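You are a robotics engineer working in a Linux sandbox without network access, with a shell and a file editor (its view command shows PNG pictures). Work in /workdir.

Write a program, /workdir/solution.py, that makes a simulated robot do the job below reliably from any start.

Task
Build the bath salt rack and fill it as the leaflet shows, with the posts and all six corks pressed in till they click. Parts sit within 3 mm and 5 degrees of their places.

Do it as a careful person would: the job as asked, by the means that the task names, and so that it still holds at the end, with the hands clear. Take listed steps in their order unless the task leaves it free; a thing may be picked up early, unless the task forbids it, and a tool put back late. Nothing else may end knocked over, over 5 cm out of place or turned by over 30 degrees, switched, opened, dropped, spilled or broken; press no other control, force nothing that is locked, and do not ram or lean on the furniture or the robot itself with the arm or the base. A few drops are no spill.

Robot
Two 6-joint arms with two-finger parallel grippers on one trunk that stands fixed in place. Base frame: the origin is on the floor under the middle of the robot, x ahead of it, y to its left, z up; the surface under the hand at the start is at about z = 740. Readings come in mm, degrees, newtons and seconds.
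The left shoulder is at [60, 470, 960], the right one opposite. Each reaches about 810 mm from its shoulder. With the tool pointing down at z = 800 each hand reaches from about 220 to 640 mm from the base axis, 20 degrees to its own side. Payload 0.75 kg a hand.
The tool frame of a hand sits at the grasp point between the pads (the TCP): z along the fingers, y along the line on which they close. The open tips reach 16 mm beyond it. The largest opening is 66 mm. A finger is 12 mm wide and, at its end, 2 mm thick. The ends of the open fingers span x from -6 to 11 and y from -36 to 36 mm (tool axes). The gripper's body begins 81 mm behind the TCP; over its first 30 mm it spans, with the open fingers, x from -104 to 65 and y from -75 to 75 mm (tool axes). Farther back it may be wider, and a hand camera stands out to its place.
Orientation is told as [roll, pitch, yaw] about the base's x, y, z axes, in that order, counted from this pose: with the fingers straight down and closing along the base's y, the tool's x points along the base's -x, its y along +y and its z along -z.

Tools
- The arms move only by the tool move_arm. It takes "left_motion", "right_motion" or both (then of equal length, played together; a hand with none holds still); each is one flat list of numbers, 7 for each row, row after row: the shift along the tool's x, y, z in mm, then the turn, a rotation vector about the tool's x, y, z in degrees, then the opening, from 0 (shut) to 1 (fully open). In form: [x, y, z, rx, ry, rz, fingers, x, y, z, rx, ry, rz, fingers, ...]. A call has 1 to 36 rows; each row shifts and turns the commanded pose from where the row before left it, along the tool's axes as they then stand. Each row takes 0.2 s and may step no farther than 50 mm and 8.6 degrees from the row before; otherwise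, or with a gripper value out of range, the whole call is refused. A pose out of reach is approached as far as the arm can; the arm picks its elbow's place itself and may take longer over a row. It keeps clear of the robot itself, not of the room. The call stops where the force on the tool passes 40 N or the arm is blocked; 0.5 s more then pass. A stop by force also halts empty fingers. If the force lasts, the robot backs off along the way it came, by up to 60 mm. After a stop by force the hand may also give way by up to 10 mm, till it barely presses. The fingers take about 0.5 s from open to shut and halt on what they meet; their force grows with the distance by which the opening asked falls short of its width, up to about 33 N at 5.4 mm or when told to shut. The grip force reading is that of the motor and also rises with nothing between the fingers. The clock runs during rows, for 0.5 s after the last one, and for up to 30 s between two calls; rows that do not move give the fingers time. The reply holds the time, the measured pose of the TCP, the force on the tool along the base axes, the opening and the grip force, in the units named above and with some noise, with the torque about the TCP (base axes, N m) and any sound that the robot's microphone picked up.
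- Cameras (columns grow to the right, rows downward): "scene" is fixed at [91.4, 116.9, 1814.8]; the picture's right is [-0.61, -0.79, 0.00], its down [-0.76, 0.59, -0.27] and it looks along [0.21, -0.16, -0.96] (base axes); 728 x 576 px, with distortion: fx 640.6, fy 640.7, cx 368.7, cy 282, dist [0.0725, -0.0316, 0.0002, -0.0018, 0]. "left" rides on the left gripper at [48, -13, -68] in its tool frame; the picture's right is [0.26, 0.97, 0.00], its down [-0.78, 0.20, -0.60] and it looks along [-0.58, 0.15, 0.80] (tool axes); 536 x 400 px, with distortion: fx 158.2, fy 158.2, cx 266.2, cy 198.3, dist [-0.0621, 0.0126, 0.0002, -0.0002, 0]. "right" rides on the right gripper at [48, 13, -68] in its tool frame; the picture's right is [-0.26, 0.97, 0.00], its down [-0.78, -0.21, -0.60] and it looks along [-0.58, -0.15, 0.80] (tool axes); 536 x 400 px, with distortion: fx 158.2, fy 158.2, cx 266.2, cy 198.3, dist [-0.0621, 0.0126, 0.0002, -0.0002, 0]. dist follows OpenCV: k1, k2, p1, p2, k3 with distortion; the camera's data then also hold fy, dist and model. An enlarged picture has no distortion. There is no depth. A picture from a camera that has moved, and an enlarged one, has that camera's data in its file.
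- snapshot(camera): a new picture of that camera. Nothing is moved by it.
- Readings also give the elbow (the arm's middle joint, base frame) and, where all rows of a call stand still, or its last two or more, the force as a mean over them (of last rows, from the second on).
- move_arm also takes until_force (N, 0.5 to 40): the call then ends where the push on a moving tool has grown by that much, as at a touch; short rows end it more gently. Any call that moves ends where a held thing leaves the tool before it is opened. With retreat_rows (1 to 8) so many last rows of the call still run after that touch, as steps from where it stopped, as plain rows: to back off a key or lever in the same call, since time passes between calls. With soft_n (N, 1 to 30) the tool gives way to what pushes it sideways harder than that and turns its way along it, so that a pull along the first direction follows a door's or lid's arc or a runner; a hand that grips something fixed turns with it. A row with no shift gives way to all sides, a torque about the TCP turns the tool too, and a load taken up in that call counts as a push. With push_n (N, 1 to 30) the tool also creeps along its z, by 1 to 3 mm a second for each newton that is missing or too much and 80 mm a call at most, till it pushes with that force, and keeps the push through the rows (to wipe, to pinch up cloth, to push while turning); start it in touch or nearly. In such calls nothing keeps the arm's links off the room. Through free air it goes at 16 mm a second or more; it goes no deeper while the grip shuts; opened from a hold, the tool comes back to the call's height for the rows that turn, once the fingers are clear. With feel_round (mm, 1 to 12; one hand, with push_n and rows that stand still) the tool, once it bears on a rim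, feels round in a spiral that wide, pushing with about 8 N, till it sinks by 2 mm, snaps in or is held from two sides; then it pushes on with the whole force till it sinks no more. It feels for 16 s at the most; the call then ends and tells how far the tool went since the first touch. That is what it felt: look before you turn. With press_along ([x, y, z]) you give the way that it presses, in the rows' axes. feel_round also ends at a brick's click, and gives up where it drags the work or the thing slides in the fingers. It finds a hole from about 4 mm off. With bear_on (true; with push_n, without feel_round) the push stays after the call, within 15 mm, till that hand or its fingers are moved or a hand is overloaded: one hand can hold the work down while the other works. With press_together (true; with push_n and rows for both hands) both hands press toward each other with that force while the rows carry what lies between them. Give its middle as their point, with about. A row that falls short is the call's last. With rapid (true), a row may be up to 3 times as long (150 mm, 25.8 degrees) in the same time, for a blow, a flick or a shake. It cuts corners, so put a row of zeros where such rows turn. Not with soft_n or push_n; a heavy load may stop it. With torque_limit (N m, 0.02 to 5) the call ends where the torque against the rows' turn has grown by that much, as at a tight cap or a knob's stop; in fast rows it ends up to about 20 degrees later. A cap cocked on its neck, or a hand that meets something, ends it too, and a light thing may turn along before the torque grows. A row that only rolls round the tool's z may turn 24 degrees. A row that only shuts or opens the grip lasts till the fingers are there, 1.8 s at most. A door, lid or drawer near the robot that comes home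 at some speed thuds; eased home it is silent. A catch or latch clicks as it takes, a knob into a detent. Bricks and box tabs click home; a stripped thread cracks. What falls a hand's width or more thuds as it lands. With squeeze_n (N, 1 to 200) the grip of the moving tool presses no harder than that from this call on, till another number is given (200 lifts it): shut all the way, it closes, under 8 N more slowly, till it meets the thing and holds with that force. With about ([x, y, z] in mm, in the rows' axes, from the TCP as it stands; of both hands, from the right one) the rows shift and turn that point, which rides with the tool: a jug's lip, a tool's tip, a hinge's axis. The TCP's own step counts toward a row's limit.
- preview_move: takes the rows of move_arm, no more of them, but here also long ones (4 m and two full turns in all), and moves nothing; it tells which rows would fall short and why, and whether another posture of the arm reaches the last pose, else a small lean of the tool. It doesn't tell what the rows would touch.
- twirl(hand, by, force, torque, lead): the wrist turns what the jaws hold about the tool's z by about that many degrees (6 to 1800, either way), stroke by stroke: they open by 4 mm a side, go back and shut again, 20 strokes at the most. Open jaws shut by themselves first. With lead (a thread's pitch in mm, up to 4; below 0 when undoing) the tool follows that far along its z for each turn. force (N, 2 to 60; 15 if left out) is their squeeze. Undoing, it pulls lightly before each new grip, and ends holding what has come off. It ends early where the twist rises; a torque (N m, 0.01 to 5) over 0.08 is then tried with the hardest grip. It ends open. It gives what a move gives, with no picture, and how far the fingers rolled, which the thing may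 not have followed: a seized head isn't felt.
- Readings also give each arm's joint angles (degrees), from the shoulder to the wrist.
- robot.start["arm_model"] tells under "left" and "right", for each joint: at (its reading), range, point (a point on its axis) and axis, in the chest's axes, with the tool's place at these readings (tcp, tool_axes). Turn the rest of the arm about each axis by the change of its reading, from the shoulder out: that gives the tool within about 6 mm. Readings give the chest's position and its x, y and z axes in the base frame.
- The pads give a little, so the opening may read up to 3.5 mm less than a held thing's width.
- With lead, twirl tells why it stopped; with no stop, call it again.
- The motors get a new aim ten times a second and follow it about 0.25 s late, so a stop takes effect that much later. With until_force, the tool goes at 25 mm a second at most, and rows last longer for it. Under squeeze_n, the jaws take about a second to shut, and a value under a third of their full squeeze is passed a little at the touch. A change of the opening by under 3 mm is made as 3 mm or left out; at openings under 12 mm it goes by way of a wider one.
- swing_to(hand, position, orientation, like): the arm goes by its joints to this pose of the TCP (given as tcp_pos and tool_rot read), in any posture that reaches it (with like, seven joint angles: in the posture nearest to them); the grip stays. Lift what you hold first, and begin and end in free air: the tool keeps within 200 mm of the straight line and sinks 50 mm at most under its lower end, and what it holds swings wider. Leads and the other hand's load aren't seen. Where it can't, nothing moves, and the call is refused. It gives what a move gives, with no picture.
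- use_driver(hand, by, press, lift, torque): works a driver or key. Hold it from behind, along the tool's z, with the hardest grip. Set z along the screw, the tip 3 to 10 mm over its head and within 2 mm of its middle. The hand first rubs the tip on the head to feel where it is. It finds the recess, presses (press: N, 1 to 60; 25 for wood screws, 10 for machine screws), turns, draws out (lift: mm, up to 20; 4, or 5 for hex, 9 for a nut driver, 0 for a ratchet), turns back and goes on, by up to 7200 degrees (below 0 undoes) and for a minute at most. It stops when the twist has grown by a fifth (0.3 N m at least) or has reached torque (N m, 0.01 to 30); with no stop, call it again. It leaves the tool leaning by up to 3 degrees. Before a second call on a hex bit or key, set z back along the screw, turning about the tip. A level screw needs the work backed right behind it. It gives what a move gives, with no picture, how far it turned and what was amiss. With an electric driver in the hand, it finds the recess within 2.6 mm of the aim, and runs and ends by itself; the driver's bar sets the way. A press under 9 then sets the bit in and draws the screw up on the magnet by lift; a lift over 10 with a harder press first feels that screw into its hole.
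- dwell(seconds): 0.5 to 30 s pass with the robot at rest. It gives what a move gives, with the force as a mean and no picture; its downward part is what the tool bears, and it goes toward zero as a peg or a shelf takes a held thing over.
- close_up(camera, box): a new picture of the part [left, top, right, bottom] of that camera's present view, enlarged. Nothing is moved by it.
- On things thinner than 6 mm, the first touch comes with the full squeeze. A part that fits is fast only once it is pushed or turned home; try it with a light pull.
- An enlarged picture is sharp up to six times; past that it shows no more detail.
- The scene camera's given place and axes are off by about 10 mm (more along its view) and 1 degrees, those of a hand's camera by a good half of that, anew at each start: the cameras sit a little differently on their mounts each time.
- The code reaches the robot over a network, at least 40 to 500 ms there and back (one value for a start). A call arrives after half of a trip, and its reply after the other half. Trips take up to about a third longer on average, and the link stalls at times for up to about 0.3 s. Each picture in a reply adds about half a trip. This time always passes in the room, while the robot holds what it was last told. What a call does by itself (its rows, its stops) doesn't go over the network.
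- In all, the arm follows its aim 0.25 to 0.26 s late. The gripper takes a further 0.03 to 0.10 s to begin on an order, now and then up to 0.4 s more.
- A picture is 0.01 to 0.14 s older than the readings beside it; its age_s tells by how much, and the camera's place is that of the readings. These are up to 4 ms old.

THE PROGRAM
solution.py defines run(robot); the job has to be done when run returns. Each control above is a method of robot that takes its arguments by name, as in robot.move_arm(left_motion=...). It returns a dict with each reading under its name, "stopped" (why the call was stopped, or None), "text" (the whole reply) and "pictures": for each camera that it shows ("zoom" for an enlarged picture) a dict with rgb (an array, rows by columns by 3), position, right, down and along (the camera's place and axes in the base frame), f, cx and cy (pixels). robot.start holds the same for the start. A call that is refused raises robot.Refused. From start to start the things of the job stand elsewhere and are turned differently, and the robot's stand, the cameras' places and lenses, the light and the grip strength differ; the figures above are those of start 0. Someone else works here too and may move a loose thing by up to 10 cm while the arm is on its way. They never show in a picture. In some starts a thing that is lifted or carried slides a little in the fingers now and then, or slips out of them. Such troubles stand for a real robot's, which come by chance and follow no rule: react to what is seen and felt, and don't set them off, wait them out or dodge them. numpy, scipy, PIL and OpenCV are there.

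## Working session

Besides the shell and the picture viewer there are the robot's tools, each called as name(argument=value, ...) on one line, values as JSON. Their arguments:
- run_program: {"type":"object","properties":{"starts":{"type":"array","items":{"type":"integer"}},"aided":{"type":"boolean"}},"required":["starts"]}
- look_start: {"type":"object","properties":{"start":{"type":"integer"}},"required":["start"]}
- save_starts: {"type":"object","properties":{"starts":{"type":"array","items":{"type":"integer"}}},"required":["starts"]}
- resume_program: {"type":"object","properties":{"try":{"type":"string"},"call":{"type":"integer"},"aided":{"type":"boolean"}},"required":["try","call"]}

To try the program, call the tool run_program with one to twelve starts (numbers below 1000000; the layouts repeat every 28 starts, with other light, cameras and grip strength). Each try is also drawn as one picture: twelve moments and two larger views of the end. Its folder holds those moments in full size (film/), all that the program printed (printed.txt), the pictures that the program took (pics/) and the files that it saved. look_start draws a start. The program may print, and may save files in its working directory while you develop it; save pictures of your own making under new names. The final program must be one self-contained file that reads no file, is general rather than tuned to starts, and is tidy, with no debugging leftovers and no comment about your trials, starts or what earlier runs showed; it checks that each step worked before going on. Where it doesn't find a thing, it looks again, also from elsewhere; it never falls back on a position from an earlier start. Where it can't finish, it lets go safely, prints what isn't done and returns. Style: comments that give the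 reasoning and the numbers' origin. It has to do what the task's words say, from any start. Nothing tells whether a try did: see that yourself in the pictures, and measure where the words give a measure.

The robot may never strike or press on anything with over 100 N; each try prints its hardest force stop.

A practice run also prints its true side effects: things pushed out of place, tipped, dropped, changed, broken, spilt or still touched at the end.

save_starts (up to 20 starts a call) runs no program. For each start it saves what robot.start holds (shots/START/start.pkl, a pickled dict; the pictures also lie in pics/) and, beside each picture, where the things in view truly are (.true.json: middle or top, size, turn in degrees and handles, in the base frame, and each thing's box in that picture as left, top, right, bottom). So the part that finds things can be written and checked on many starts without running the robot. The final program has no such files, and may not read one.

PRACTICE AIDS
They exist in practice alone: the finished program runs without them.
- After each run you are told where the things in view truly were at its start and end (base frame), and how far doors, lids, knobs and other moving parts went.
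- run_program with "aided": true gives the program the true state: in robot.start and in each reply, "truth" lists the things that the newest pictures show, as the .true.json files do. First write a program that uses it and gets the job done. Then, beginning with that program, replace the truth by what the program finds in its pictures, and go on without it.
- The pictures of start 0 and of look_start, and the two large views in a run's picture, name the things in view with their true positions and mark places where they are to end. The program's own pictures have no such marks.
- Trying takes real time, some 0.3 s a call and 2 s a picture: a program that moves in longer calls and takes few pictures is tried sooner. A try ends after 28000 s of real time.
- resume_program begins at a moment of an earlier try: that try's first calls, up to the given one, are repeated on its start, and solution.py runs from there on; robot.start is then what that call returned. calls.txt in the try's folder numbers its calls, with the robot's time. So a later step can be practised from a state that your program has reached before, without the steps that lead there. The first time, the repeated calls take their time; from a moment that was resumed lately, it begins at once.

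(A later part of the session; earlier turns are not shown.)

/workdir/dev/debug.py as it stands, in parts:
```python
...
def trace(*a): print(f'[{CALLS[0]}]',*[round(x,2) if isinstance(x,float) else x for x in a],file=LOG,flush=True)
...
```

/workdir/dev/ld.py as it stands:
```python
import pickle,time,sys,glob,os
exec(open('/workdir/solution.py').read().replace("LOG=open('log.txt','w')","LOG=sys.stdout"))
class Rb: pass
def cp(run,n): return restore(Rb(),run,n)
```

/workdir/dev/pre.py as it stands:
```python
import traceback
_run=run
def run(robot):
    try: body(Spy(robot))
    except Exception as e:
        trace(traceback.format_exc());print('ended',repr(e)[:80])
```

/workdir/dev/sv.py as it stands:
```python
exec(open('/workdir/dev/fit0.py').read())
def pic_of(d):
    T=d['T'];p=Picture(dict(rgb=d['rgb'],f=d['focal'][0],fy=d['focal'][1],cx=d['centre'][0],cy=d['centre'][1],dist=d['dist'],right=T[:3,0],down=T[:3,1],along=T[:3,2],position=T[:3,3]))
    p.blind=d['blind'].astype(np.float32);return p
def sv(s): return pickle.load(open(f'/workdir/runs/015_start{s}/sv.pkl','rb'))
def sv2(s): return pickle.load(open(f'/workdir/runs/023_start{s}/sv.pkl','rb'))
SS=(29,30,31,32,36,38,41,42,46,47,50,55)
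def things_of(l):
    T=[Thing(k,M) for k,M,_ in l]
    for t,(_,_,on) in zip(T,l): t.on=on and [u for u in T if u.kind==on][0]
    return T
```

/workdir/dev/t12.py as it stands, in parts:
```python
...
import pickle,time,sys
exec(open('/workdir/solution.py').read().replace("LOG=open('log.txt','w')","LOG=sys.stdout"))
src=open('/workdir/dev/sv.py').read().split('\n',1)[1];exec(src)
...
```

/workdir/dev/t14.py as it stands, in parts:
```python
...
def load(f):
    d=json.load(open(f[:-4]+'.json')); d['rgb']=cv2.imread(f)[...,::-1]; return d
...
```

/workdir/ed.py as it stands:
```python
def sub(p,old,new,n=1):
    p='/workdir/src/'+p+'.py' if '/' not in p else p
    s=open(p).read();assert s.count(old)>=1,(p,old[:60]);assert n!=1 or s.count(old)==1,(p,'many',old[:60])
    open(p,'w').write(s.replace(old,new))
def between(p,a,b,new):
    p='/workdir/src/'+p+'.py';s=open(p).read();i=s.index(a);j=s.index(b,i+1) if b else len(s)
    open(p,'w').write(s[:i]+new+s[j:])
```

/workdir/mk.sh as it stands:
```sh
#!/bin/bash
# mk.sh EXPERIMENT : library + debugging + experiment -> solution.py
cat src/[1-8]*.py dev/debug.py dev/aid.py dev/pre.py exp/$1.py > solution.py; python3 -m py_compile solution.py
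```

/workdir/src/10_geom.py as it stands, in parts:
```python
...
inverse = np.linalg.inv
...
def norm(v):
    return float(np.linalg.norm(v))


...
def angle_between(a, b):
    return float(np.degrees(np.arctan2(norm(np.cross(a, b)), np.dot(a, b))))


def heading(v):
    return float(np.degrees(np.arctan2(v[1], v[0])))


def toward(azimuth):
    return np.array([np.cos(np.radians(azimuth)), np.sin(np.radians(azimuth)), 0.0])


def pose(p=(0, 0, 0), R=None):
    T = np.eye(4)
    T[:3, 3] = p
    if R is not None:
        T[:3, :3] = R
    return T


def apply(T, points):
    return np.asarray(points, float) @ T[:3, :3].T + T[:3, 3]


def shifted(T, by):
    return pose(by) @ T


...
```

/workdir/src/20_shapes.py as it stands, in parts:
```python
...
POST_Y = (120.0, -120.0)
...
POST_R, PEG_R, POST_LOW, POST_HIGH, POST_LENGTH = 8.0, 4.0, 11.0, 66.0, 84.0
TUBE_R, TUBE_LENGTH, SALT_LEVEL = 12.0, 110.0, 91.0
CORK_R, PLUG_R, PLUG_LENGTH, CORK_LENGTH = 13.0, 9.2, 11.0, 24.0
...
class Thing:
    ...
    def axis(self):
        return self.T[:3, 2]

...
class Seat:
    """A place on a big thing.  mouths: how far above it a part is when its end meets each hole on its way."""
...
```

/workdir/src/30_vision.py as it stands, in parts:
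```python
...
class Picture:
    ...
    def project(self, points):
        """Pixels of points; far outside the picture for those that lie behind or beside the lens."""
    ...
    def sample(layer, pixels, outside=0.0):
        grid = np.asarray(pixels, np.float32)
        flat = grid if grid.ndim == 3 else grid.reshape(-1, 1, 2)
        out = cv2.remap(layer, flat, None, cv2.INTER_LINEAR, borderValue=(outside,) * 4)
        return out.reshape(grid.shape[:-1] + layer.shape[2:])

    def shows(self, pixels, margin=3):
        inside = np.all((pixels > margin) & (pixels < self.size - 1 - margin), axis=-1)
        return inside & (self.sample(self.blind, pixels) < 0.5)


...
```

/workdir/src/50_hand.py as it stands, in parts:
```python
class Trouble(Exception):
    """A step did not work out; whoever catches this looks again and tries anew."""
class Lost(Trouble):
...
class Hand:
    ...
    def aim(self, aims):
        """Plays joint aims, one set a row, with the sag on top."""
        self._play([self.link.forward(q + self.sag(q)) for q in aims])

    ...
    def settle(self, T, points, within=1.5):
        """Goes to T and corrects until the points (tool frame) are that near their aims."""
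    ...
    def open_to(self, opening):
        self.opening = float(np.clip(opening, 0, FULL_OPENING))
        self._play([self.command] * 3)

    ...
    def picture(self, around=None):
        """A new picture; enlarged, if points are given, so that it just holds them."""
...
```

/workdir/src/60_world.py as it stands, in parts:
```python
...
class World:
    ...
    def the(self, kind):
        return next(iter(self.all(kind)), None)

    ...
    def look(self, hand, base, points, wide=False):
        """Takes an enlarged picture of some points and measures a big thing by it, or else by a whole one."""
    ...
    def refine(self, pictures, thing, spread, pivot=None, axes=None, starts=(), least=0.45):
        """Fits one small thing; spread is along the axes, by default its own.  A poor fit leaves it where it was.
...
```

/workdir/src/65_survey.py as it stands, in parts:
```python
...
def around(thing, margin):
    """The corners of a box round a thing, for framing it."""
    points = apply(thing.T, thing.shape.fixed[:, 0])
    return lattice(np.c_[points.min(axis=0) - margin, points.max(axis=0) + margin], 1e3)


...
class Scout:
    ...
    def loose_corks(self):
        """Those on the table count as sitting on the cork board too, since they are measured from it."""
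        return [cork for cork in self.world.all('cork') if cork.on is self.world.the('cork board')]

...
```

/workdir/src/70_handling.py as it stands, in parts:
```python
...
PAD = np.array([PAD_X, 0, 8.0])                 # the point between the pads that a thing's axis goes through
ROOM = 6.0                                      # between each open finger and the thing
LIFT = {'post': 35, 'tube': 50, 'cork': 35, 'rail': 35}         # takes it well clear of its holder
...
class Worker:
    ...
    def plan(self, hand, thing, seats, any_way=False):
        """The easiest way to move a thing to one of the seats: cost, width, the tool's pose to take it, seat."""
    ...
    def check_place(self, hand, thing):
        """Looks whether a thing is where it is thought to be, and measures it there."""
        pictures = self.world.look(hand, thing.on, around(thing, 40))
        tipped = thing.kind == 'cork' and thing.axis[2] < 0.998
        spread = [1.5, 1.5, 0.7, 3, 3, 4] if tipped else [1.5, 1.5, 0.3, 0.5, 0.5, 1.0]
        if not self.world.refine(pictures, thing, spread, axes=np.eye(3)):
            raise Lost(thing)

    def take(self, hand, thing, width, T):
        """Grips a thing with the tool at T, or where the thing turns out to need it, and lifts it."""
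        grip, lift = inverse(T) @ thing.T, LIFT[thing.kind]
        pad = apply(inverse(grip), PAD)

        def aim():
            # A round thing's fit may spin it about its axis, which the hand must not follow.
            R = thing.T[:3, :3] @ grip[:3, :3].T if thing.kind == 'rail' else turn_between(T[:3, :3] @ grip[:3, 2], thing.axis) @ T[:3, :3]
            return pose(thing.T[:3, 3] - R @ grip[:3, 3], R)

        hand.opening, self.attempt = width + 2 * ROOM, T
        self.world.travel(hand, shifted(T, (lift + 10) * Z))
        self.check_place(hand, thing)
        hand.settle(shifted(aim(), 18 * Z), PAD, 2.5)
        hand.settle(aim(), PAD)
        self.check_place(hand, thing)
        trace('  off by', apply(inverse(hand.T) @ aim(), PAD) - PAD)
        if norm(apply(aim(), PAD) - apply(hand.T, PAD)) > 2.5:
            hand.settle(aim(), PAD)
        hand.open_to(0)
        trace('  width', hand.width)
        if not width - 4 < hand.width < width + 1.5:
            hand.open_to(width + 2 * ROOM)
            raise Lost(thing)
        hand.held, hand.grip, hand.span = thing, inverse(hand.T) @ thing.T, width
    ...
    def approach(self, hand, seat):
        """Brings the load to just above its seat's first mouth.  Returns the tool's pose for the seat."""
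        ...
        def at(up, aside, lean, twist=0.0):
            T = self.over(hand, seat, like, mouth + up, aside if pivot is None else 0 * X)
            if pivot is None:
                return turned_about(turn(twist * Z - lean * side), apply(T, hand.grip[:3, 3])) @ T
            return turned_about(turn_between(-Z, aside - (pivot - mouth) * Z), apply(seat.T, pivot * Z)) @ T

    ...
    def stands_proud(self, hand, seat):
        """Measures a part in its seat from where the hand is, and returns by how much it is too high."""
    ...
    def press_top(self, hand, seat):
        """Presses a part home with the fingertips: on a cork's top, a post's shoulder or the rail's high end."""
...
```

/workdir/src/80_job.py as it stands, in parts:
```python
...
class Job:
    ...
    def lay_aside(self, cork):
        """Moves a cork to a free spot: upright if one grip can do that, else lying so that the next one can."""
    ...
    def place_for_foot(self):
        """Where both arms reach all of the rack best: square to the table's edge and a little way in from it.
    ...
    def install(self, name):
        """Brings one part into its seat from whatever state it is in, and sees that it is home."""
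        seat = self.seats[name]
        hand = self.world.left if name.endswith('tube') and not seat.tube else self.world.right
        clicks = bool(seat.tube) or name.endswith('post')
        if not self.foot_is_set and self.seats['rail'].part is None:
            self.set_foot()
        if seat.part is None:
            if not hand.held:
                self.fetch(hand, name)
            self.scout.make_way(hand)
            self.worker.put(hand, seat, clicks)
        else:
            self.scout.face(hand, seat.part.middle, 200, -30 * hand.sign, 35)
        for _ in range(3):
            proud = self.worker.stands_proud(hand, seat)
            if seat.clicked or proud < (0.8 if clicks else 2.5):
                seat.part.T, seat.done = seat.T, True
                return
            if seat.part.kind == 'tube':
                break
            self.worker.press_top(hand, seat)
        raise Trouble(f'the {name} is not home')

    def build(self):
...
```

```bash
cd /workdir && cat > /tmp/e2.py <<'E'
import sys;sys.path.insert(0,'/workdir')
from ed import *
sub('70_handling','''    def take(self, hand, thing, width, T):
        """Grips a thing with the tool at T, or where the thing turns out to need it, and lifts it."""
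        grip, lift = inverse(T) @ thing.T, LIFT[thing.kind]
''','''    def take(self, hand, thing, width, T, lift):
        """Grips a thing with the tool at T, or where the thing turns out to need it, and lifts it."""
        grip = inverse(T) @ thing.T
''')
between('70_handling','''        hand.settle(aim(), PAD)
        self.check_place(hand, thing)
        trace('  off by\'''','''        # The pads square''','''        # The pads give by 1 to 2 mm.  A cork that shows its full width was tipped and is wedged aslant.
        for most in (width - 0.9 if thing.kind == 'cork' else width + 1.5, width + 1.5):
            hand.settle(aim(), PAD)
            self.check_place(hand, thing)
            trace('  off by', apply(inverse(hand.T) @ aim(), PAD) - PAD)
            if norm(apply(aim(), PAD) - apply(hand.T, PAD)) > 2.5:
                hand.settle(aim(), PAD)
            hand.open_to(0)
            trace('  width', hand.width)
            if width - 4 < hand.width < most:
                break
            hand.open_to(width + 2 * ROOM)
        else:
            raise Lost(thing)
        hand.held, hand.grip, hand.span, hand.target = thing, inverse(hand.T) @ thing.T, width, None
        if thing.on.kind != 'foot':
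            hand.origin = Seat(thing.on, inverse(thing.on.T) @ thing.T, {'post': [POST_LOW], 'tube': [26]}.get(thing.kind, []))
''')
sub('70_handling','''        # It can slide along its axis, and swing about the line between the pads.
''','''        # It can slide along its axis, and swing about the line between the pads; a cork may also roll.
''')
sub('70_handling','''        for swings, least in (((0,), 0.62), ((0, 6, -6, 12, -12, 20, -20), 0.4)):
            starts = [np.array([0, 0, slide, 0, swing, 0]) for swing in swings for slide in slides][1:]
''','''        turns = [(0, swing) for swing in (0, 6, -6, 12, -12, 20, -20)] + [(roll, 0) for roll in (6, -6, 12, -12) if thing.kind == 'cork']
        for some, least in ((turns[:1], 0.62), (turns, 0.4)):
            starts = [np.array([0, 0, slide, roll, swing, 0]) for roll, swing in some for slide in slides][1:]
''')
sub('70_handling','''        thing, hand.heard = hand.held, ''
        like = self.approach(hand, seat)
''','''        thing, hand.heard, hand.target = hand.held, '', seat
        like = self.approach(hand, seat)
''')
between('70_handling','    def stands_proud(','    def press_top(','''    def stands_proud(self, hand, seat):
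        """Measures a part in or on its seat from where the hand is, and returns by how much it is too high."""
        thing = seat.part
        thing.T, thing.on = seat.T, None
        try:
            pictures = self.world.look(hand, seat.base, around(thing, 30), wide=thing.kind == 'rail')
        finally:
            thing.T, thing.on = seat.T, seat.base
        spread = {'rail': [0.4, 0.4, 2.5, 2.5, 1.0, 0.2], 'cork': [0.8, 0.8, 2.5, 3.0, 3.0, 0.01]}.get(thing.kind, [0.6, 0.6, 2.5, 1.0, 1.0, 0.01])
        leans = [(0, 0)] + {'cork': [(10, 0), (-10, 0), (0, 10), (0, -10)], 'rail': [(3, 0), (-3, 0)]}.get(thing.kind, [])
        starts = [np.array([0, 0, up, *lean, 0]) for up in (4, 8, 11, 18)[:3 + (thing.kind == 'rail')] for lean in leans]
        if not self.world.refine(pictures, thing, spread, thing.at(0, 0, 0), starts=starts):
            if not seat.tube or mouth_is_open(pictures[-1], seat.tube):
                raise Lost(thing)
            thing.T = shifted(seat.T, PLUG_LENGTH / 2 * Z)
        ends = [(0, y * (thing.kind == 'rail'), 0) for y in POST_Y]
        proud = float(np.max(apply(thing.T, ends)[:, 2] - apply(seat.T, ends)[:, 2]))
        trace('PROUD', thing.name, proud, seat.clicked, thing.axis * 57.3)
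        return proud

''')
sub('35_search','''class Clues:''','''def mouth_is_open(picture, tube):
    """Whether the far part of a tube's white rim shows.  A cork, which has little blue, would hide it."""
    blue, near = [], heading(picture.eye - tube.middle)
    for azimuths in (range(-50, 51, 10), range(130, 231, 10)):
        points = [[tube.at(0, 0, TUBE_LENGTH) + radius * toward(near + a) for radius in np.arange(8, 14.1, 0.5)] for a in azimuths]
        blue.append(np.median(picture.sample(picture.smooth[..., 2], picture.project(points)).max(axis=1)))
    trace('  rim', *blue)
    return blue[1] > max(0.7 * blue[0], 90)


class Clues:''')
sub('50_hand','''        self.span, self.origin = 0.0, None      # its width there, and the seat that it came from
''','''        self.span = 0.0                         # its width there
        self.origin, self.target = None, None   # the seats that it came from and that it is going to
''')
sub('80_job','''                if abs(hand.width - hand.span) > 6:
                    lost.append(hand.held)
                    hand.held.T, hand.held.on, hand.held = hand.origin.T, hand.origin.base, None
                    trace('DROPPED', lost[-1].name)
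''','''                if abs(hand.width - hand.span) > 6:
                    lost += self.note_drop(hand)
''')
sub('80_job','''    def find_again(self, thing):''','''    def note_drop(self, hand):
        """What slips out right over its seat is looked for there first, else where it came from.  Returns it if so."""
        thing, seat, hand.held = hand.held, hand.target, None
        trace('DROPPED', thing.name)
        if seat in self.seats.values() and norm((thing.T - seat.T)[:2, 3]) < 8:
            thing.T, thing.on, seat.part = seat.T, seat.base, thing
            return []
        thing.T, thing.on = hand.origin.T, hand.origin.base
        return [thing]

    def find_again(self, thing):''')
sub('80_job','self.worker.take(hand, cork, width, T)\n        hand.origin',"self.worker.take(hand, cork, width, T, LIFT['cork'])\n        hand.origin")
sub('80_job','return self.worker.take(hand, part, width, T)','return self.worker.take(hand, part, width, T, LIFT[part.kind])')
sub('80_job','return self.worker.take(hand, cork, width, T)',"return self.worker.take(hand, cork, width, T, LIFT['cork'])")
between('80_job','''        for _ in range(3):
            proud = ''','    def build(','''        for _ in range(3):
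            proud = 0 if seat.clicked else self.worker.stands_proud(hand, seat)
            if proud < (0.8 if clicks else 2.5):
                seat.part.T, seat.done = seat.T, True
                return
            if seat.part.kind == 'tube' or proud > seat.mouths[0] - 2:
                self.take_back(hand, seat)
                break
            self.worker.press_top(hand, seat)
        raise Trouble(f'the {name} is not home')

    def take_back(self, hand, seat):
        """Takes a part up again that stands beside or on its hole, where pressing would be of no use."""
        _, width, T, found = self.worker.plan(hand, seat.part, [seat])
        if found:
            self.worker.take(hand, seat.part, width, T, seat.hover - (seat.part.T - seat.T)[2, 3])
            seat.part = None

''')
E
python3 /tmp/e2.py && ./mk.sh full && cat dev/t12.py | head -20
```

```text
# offline planner test on the corks found in run 023
import pickle,time,sys
exec(open('/workdir/solution.py').read().replace("LOG=open('log.txt','w')","LOG=sys.stdout"))
src=open('/workdir/dev/sv.py').read().split('\n',1)[1];exec(src)
class Rb: pass
_t=trace
for s in [int(a) for a in sys.argv[1:]] or SS:
    r=Rb();r.start=pickle.load(open(f'/workdir/shots/{s%28}/start.pkl','rb'));J=Job(r);W=J.world
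    d=sv2(s);W.things=things_of(d['corks1'][1]);cb=W.the('cork board');W.edge=pose((-140,0,0));P=[]
    for k in('corks0','corks1'):
        p=pic_of(d[k][0][0]);c0=[t for t in things_of(d[k][1]) if t.kind=='cork board'][0];p.T=cb.T@inverse(c0.T)@p.T;P.append(p)
    for t,c in zip(W.all('tube'),HUES): t.name=c+' tube'
    trace=lambda *a:0;show=lambda *a:0;it=iter(P)
    J.scout._clues=lambda *a:(lambda p:p and Clues(p,W.things,J.scout.wood))(next(it,None));J.scout.find_corks();trace=_t
    foot=W.the('foot');goal=J.place_for_foot();ck=J.scout.loose_corks();g=J.way_gaps(goal,ck)
    print('==',s,len(ck),'foot',foot.T[:2,3],round(heading(foot.T[:,0])),'->',goal[:2,3],round(J.strain(foot.T)),round(J.strain(goal)))
    J.scout.free_spot=lambda:np.array([-70,-200,0.]);J.worker.take=lambda *a:0;J.put_away=lambda h:print('    -> seat cost',h.origin.cost)
    rest=[]
    for c,gap in zip(ck,g):
        if gap.min()<8 or gap[-1]<(18 if c.axis[2]>.95 else 90):
```

```bash
cd /workdir && ls runs/027_start93/pics | sed -n '300,306p' | tr '\n' ' '; grep -c . runs/027_start93/calls.txt; grep -n "close_up\|snapshot" runs/027_start93/calls.txt | sed -n '148,152p'; cat > dev/t20.py <<'E'
exec(open('dev/ld.py').read())
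import json,re
trace=lambda *a:0
from PIL import Image
res={0:[],1:[]}
for run in sorted(glob.glob('runs/027*')+glob.glob('runs/025*')):
    calls=[l.split() for l in open(run+'/calls.txt')]
    for l in open(run+'/log.txt'):
        m=re.match(r'\[(\d+)\] CHECKPOINT cork of the (\w+)',l)
        if not m: continue
        n=int(m[1])
        if calls[n-1][-1]!='close_up': continue
        try: J=cp(run[5:],n)
        except Exception as e: continue
        done=[s for s in J.seats.values() if s.tube and s.done]
        if not done: continue
        f=f'{run}/pics/{n:03d}_zoom'
        if not os.path.exists(f+'.png'): print('no',f);break
        d=json.load(open(f+'.json'));d['rgb']=np.array(Image.open(f+'.png').convert('RGB'))
        p=Picture(d);h=J.world.right;p.T=h.T@h.mount
        last=min(done,key=lambda s:s.T[1,3]);nxt=J.seats['cork of the '+m[2]+' tube']
        for s,k in((last,0),(nxt,1)):
            v=[];trace=lambda *a:v.extend(a[1:]);mouth_is_open(p,s.tube)
            if min(v)>0: res[k].append(v)
for k in res:
    v=np.array(res[k]);r=v[:,1]/v[:,0];print(k,len(v),'far',np.percentile(v[:,1],[0,5,50,95,100]),'near',np.percentile(v[:,0],[0,5,50,95,100]),'ratio',100*np.percentile(r,[0,5,50,95,100]))
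E
python3 dev/t20.py 2>&1 | tail -8
```

```text
581_zoom.png 583_zoom.json 583_zoom.png 586_zoom.json 586_zoom.png 588_zoom.json 588_zoom.png 667
528:528 1179.8 s close_up
530:530 1213.6 s close_up
532:532 1217.0 s close_up
534:534 1221.6 s close_up
535:535 1221.8 s snapshot
no runs/027_start90/pics/321_zoom
no runs/027_start91/pics/342_zoom
no runs/027_start93/pics/315_zoom
no runs/027_start95/pics/382_zoom
no runs/027_start96/pics/392_zoom
no runs/027_start99/pics/414_zoom
0 1 far [40.7 40.7 40.7 40.7 40.7] near [166.2 166.2 166.2 166.2 166.2] ratio [24.5 24.5 24.5 24.5 24.5]
1 1 far [122.3 122.3 122.3 122.3 122.3] near [168.3 168.3 168.3 168.3 168.3] ratio [72.7 72.7 72.7 72.7 72.7]
```

```bash
cd /workdir && ls runs/027_start93/pics/*.png | sed 's/.*\///' | head -8 | tr '\n' ' '; grep "close_up\|snapshot" runs/027_start93/calls.txt | head -5 | tr '\n' ';'; ls runs/027_start93/pics/*.png | wc -l;  grep -c "close_up\|snapshot" runs/027_start93/calls.txt; ls runs/027_start93/pics/*.png | tail -2;  grep "close_up\|snapshot" runs/027_start93/calls.txt | tail -1
```

```text
000_left.png 000_right.png 000_scene.png 004_left.png 005_zoom.png 006_right.png 007_zoom.png 011_left.png 3 7.0 s snapshot;4 7.3 s close_up;5 8.1 s snapshot;6 8.3 s close_up;9 14.9 s snapshot;231
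228
runs/027_start93/pics/728_zoom.png
runs/027_start93/pics/730_zoom.png
666 1987.7 s close_up
```

```bash
cd /workdir && python3 - <<'E'
s=open('dev/t20.py').read()
s=s.replace("f=f'{run}/pics/{n:03d}_zoom'","k=sum(c[-1] in('close_up','snapshot') for c in calls[:n]);f=sorted(glob.glob(run+'/pics/*.png'),key=lambda f:int(os.path.basename(f).split('_')[0]))[k+2][:-4]")
open('dev/t20.py','w').write(s)
E
python3 dev/t20.py 2>&1 | tail -8
```

```text
0 84 far [ 18.7  28.9  47.8  85.9 109.5] near [ 78.8  85.1 113.5 147.1 161.3] ratio [20.3 25.2 44.8 70.9 83.7]
1 83 far [147.2 157.1 209.3 246.  251.7] near [152.6 165.1 212.3 252.4 254.3] ratio [ 89.4  92.1  97.1  99.7 100.7]
```

```bash
cd /workdir && python3 - <<'E'
from ed import *
sub('35_search',"return blue[1] > max(0.7 * blue[0], 90)","return blue[1] > max(0.85 * blue[0], 110)")
E
./mk.sh full; cat > dev/t21.py <<'E'
exec(open('dev/ld.py').read())
import re
for run,n in (('027_start85',None),('027_start103',64),('027_start102',353)):
    if n is None: n=int(re.search(r'\[(\d+)\] CHECKPOINT cork of',open(f'runs/{run}/log.txt').read())[1])
    J=cp(run,n);W=J.world;W.elbow_room=None;J.worker.failures=[]
    for h in W.hands: h.held=None
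    seat=[s for s in J.seats.values() if s.tube and not s.done][0]
    if J.seats['rail'].part is None: seat=Seat(W.the('cork board'),pose((-70,-200,0)))
    for c in J.scout.loose_corks():
        print(run,c.middle,round(angle_between(c.axis,Z)),end=' ');t=time.time();J.worker.plan(W.right,c,[seat],any_way=not seat.tube)
E
python3 dev/t21.py 2>&1 | cut -c1-170
```

```text
027_start85 [ 249.6 -235.6  751.5] 1 [297] plan cork right 0.61 20.0 20.17 133.07 [  37.1   20.1  131.3   38.6   34.5 -129.8]
027_start85 [ 294.8 -554.7  752.2] 3 [297] plan cork right 0.72 20.0 21.66 -114.37 [ -4.1  17.1 138.4 -32.   36.1 145.7]
027_start85 [ 249.4 -422.   751.8] 2 [297] plan cork right 1.24 20.0 17.92 148.89 [   3.3   13.9  143.3   19.2   37.2 -162.1]
027_start85 [ 247.7 -345.7  751.5] 1 [297] plan cork right 0.85 20.0 20.98 151.47 [  19.    17.1  138.2   26.5   40.  -152.2]
027_start85 [ 292.4 -378.2  762.1] 2 [297] plan cork right 2.42 10.0 8.34 166.28 [  17.6   13.2  136.9   10.    35.6 -154.4]
027_start85 [ 352.8 -378.7  761.8] 3 [297] plan cork right 2.53 5.0 1.79 135.3 [  16.    16.9  129.3    5.5   33.  -137.2]
027_start103 [ 307.5 -376.3  751.7] 1 [64] plan cork right 3.03 20.0 20.35 -161.74 [ 20.9  24.8 122.6   0.2  53.3   8.7]
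027_start103 [ 349.6 -558.2  752. ] 0 [64] plan cork right 0.0 30.0 30.0 -179.98 [-11.8  34.4 107.   -7.3  68.5  -4.5]
027_start103 [ 309.8 -426.3  751.9] 2 [64] plan cork right 4.62 0.0 2.08 -23.76 [ 11.7  12.4 142.2  -4.   24.   32.9]
027_start103 [ 410.5 -257.7  761.8] 3 [64] plan cork right 4.51 10.0 6.67 178.96 [30.  32.9 99.5  3.3 53.7 30.6]
027_start103 [ 410.5 -317.9  761.9] 3 [64] plan cork right 4.42 10.0 6.91 -163.97 [ 23.6  29.8 105.7   0.2  51.7  11.3]
027_start103 [ 291.5 -254.4  752.5] 89 [64] plan cork right inf
027_start102 [ 401.8 -452.3  751.9] 3 [353] plan cork right 1.69 35.0 32.62 87.76 [ -15.8   28.2  121.4   44.9   48.  -145.4]
027_start102 [ 472.4 -450.5  752.1] 2 [353] plan cork right 1.55 30.0 32.21 -73.53 [ 17.7  33.6 109.1 -45.4  48.1 123.9]
027_start102 [ 460.8 -273.3  761.8] 4 [353] plan cork right 2.84 40.0 36.31 165.01 [  17.4   54.1   64.8   18.8   92.3 -155.5]
027_start102 [ 460.6 -152.5  761.7] 4 [353] plan cork right 3.33 40.0 37.29 147.14 [  26.    58.6   56.1   31.4   86.7 -136. ]
027_start102 [ 400.2 -152.4  761.7] 3 [353] plan cork right 2.77 40.0 36.5 164.87 [  31.7   53.4   66.4   25.9   86.8 -144.3]
027_start102 [ 344.7 -242.2  752. ] 90 [353] plan cork right 5.75 50.0 40.48 -16.77 [ 61.5  28.9 130.1 -76.2  40.9 144.6]
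```

```bash
cd /workdir && cat > dev/t22.py <<'E'
exec(open('dev/ld.py').read())
J=cp('027_start103',64);W=J.world;W.elbow_room=None;J.worker.failures=[]
for h in W.hands: h.held=None
c=[c for c in J.scout.loose_corks() if c.axis[2]<.5][0];b=W.the('cork board');f=W.the('foot')
print(c.middle,heading(c.axis),'in board',apply(inverse(b.T),c.middle),'foot',f.T[:2,3],heading(f.T[:,0]),'goal',J.place_for_foot()[:2,3])
J.scout.free_spot=lambda:np.array([-70,-270,0.]);J.worker.take=lambda h,c,w,T,l:print('take',w,angle_between(-T[:3,2],c.axis));J.put_away=lambda h:print('    -> seat cost',h.origin.cost)
print(J.lay_aside(c))
E
python3 dev/t22.py 2>&1 | cut -c1-170; grep -n "plan cork\|FOOT" runs/027_start103/log.txt | head -5 | cut -c1-220
```

```text
[ 291.5 -254.4  752.5] 178.44852610332433 in board [-128.   103.8   12.5] foot [470.4 -68.3] -1.8207483144449936 goal [328.9 -61.2]
[64] plan cork right 3.5 110.0 20.97 178.65 [ 35.6  29.6 114.6  14.5  54.2  29.5]
take 26.0 110.0
    -> seat cost 3.0
True
92:[32] FOOT [470.6 -68.2] -1.87 [329.8 -61. ] 846.21 676.69 [170.6  -2.3 220.3  48.1 108.1  49.5] [171.3  -2.3 221.3  66.5 120.5  49.5] 2
95:[34] plan cork right 0.0 30.0 29.53 177.82 [38.  40.8 93.1 18.7 71.1 30.2]
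115:[52] FOOT [470.4 -68.2] -1.82 [329.5 -64.9] 846.11 680.19 [167.  348.2 217.   47.2 107.   45.4] [167.1 348.7 217.1  63.2 116.6  45.4] 1
129:[56] FOOT [470.4 -68.1] -1.82 [329.2 -65. ] 846.07 680.1 [167.1 348.3 217.1  47.4 107.3  45.4] [167.2 348.8 217.2  63.3 116.7  45.4] 1
132:[58] plan cork right 2.28 50.0 40.3 -3.22 [ 69.4  25.6 142.8 -94.4  38.6 -14.8]
```

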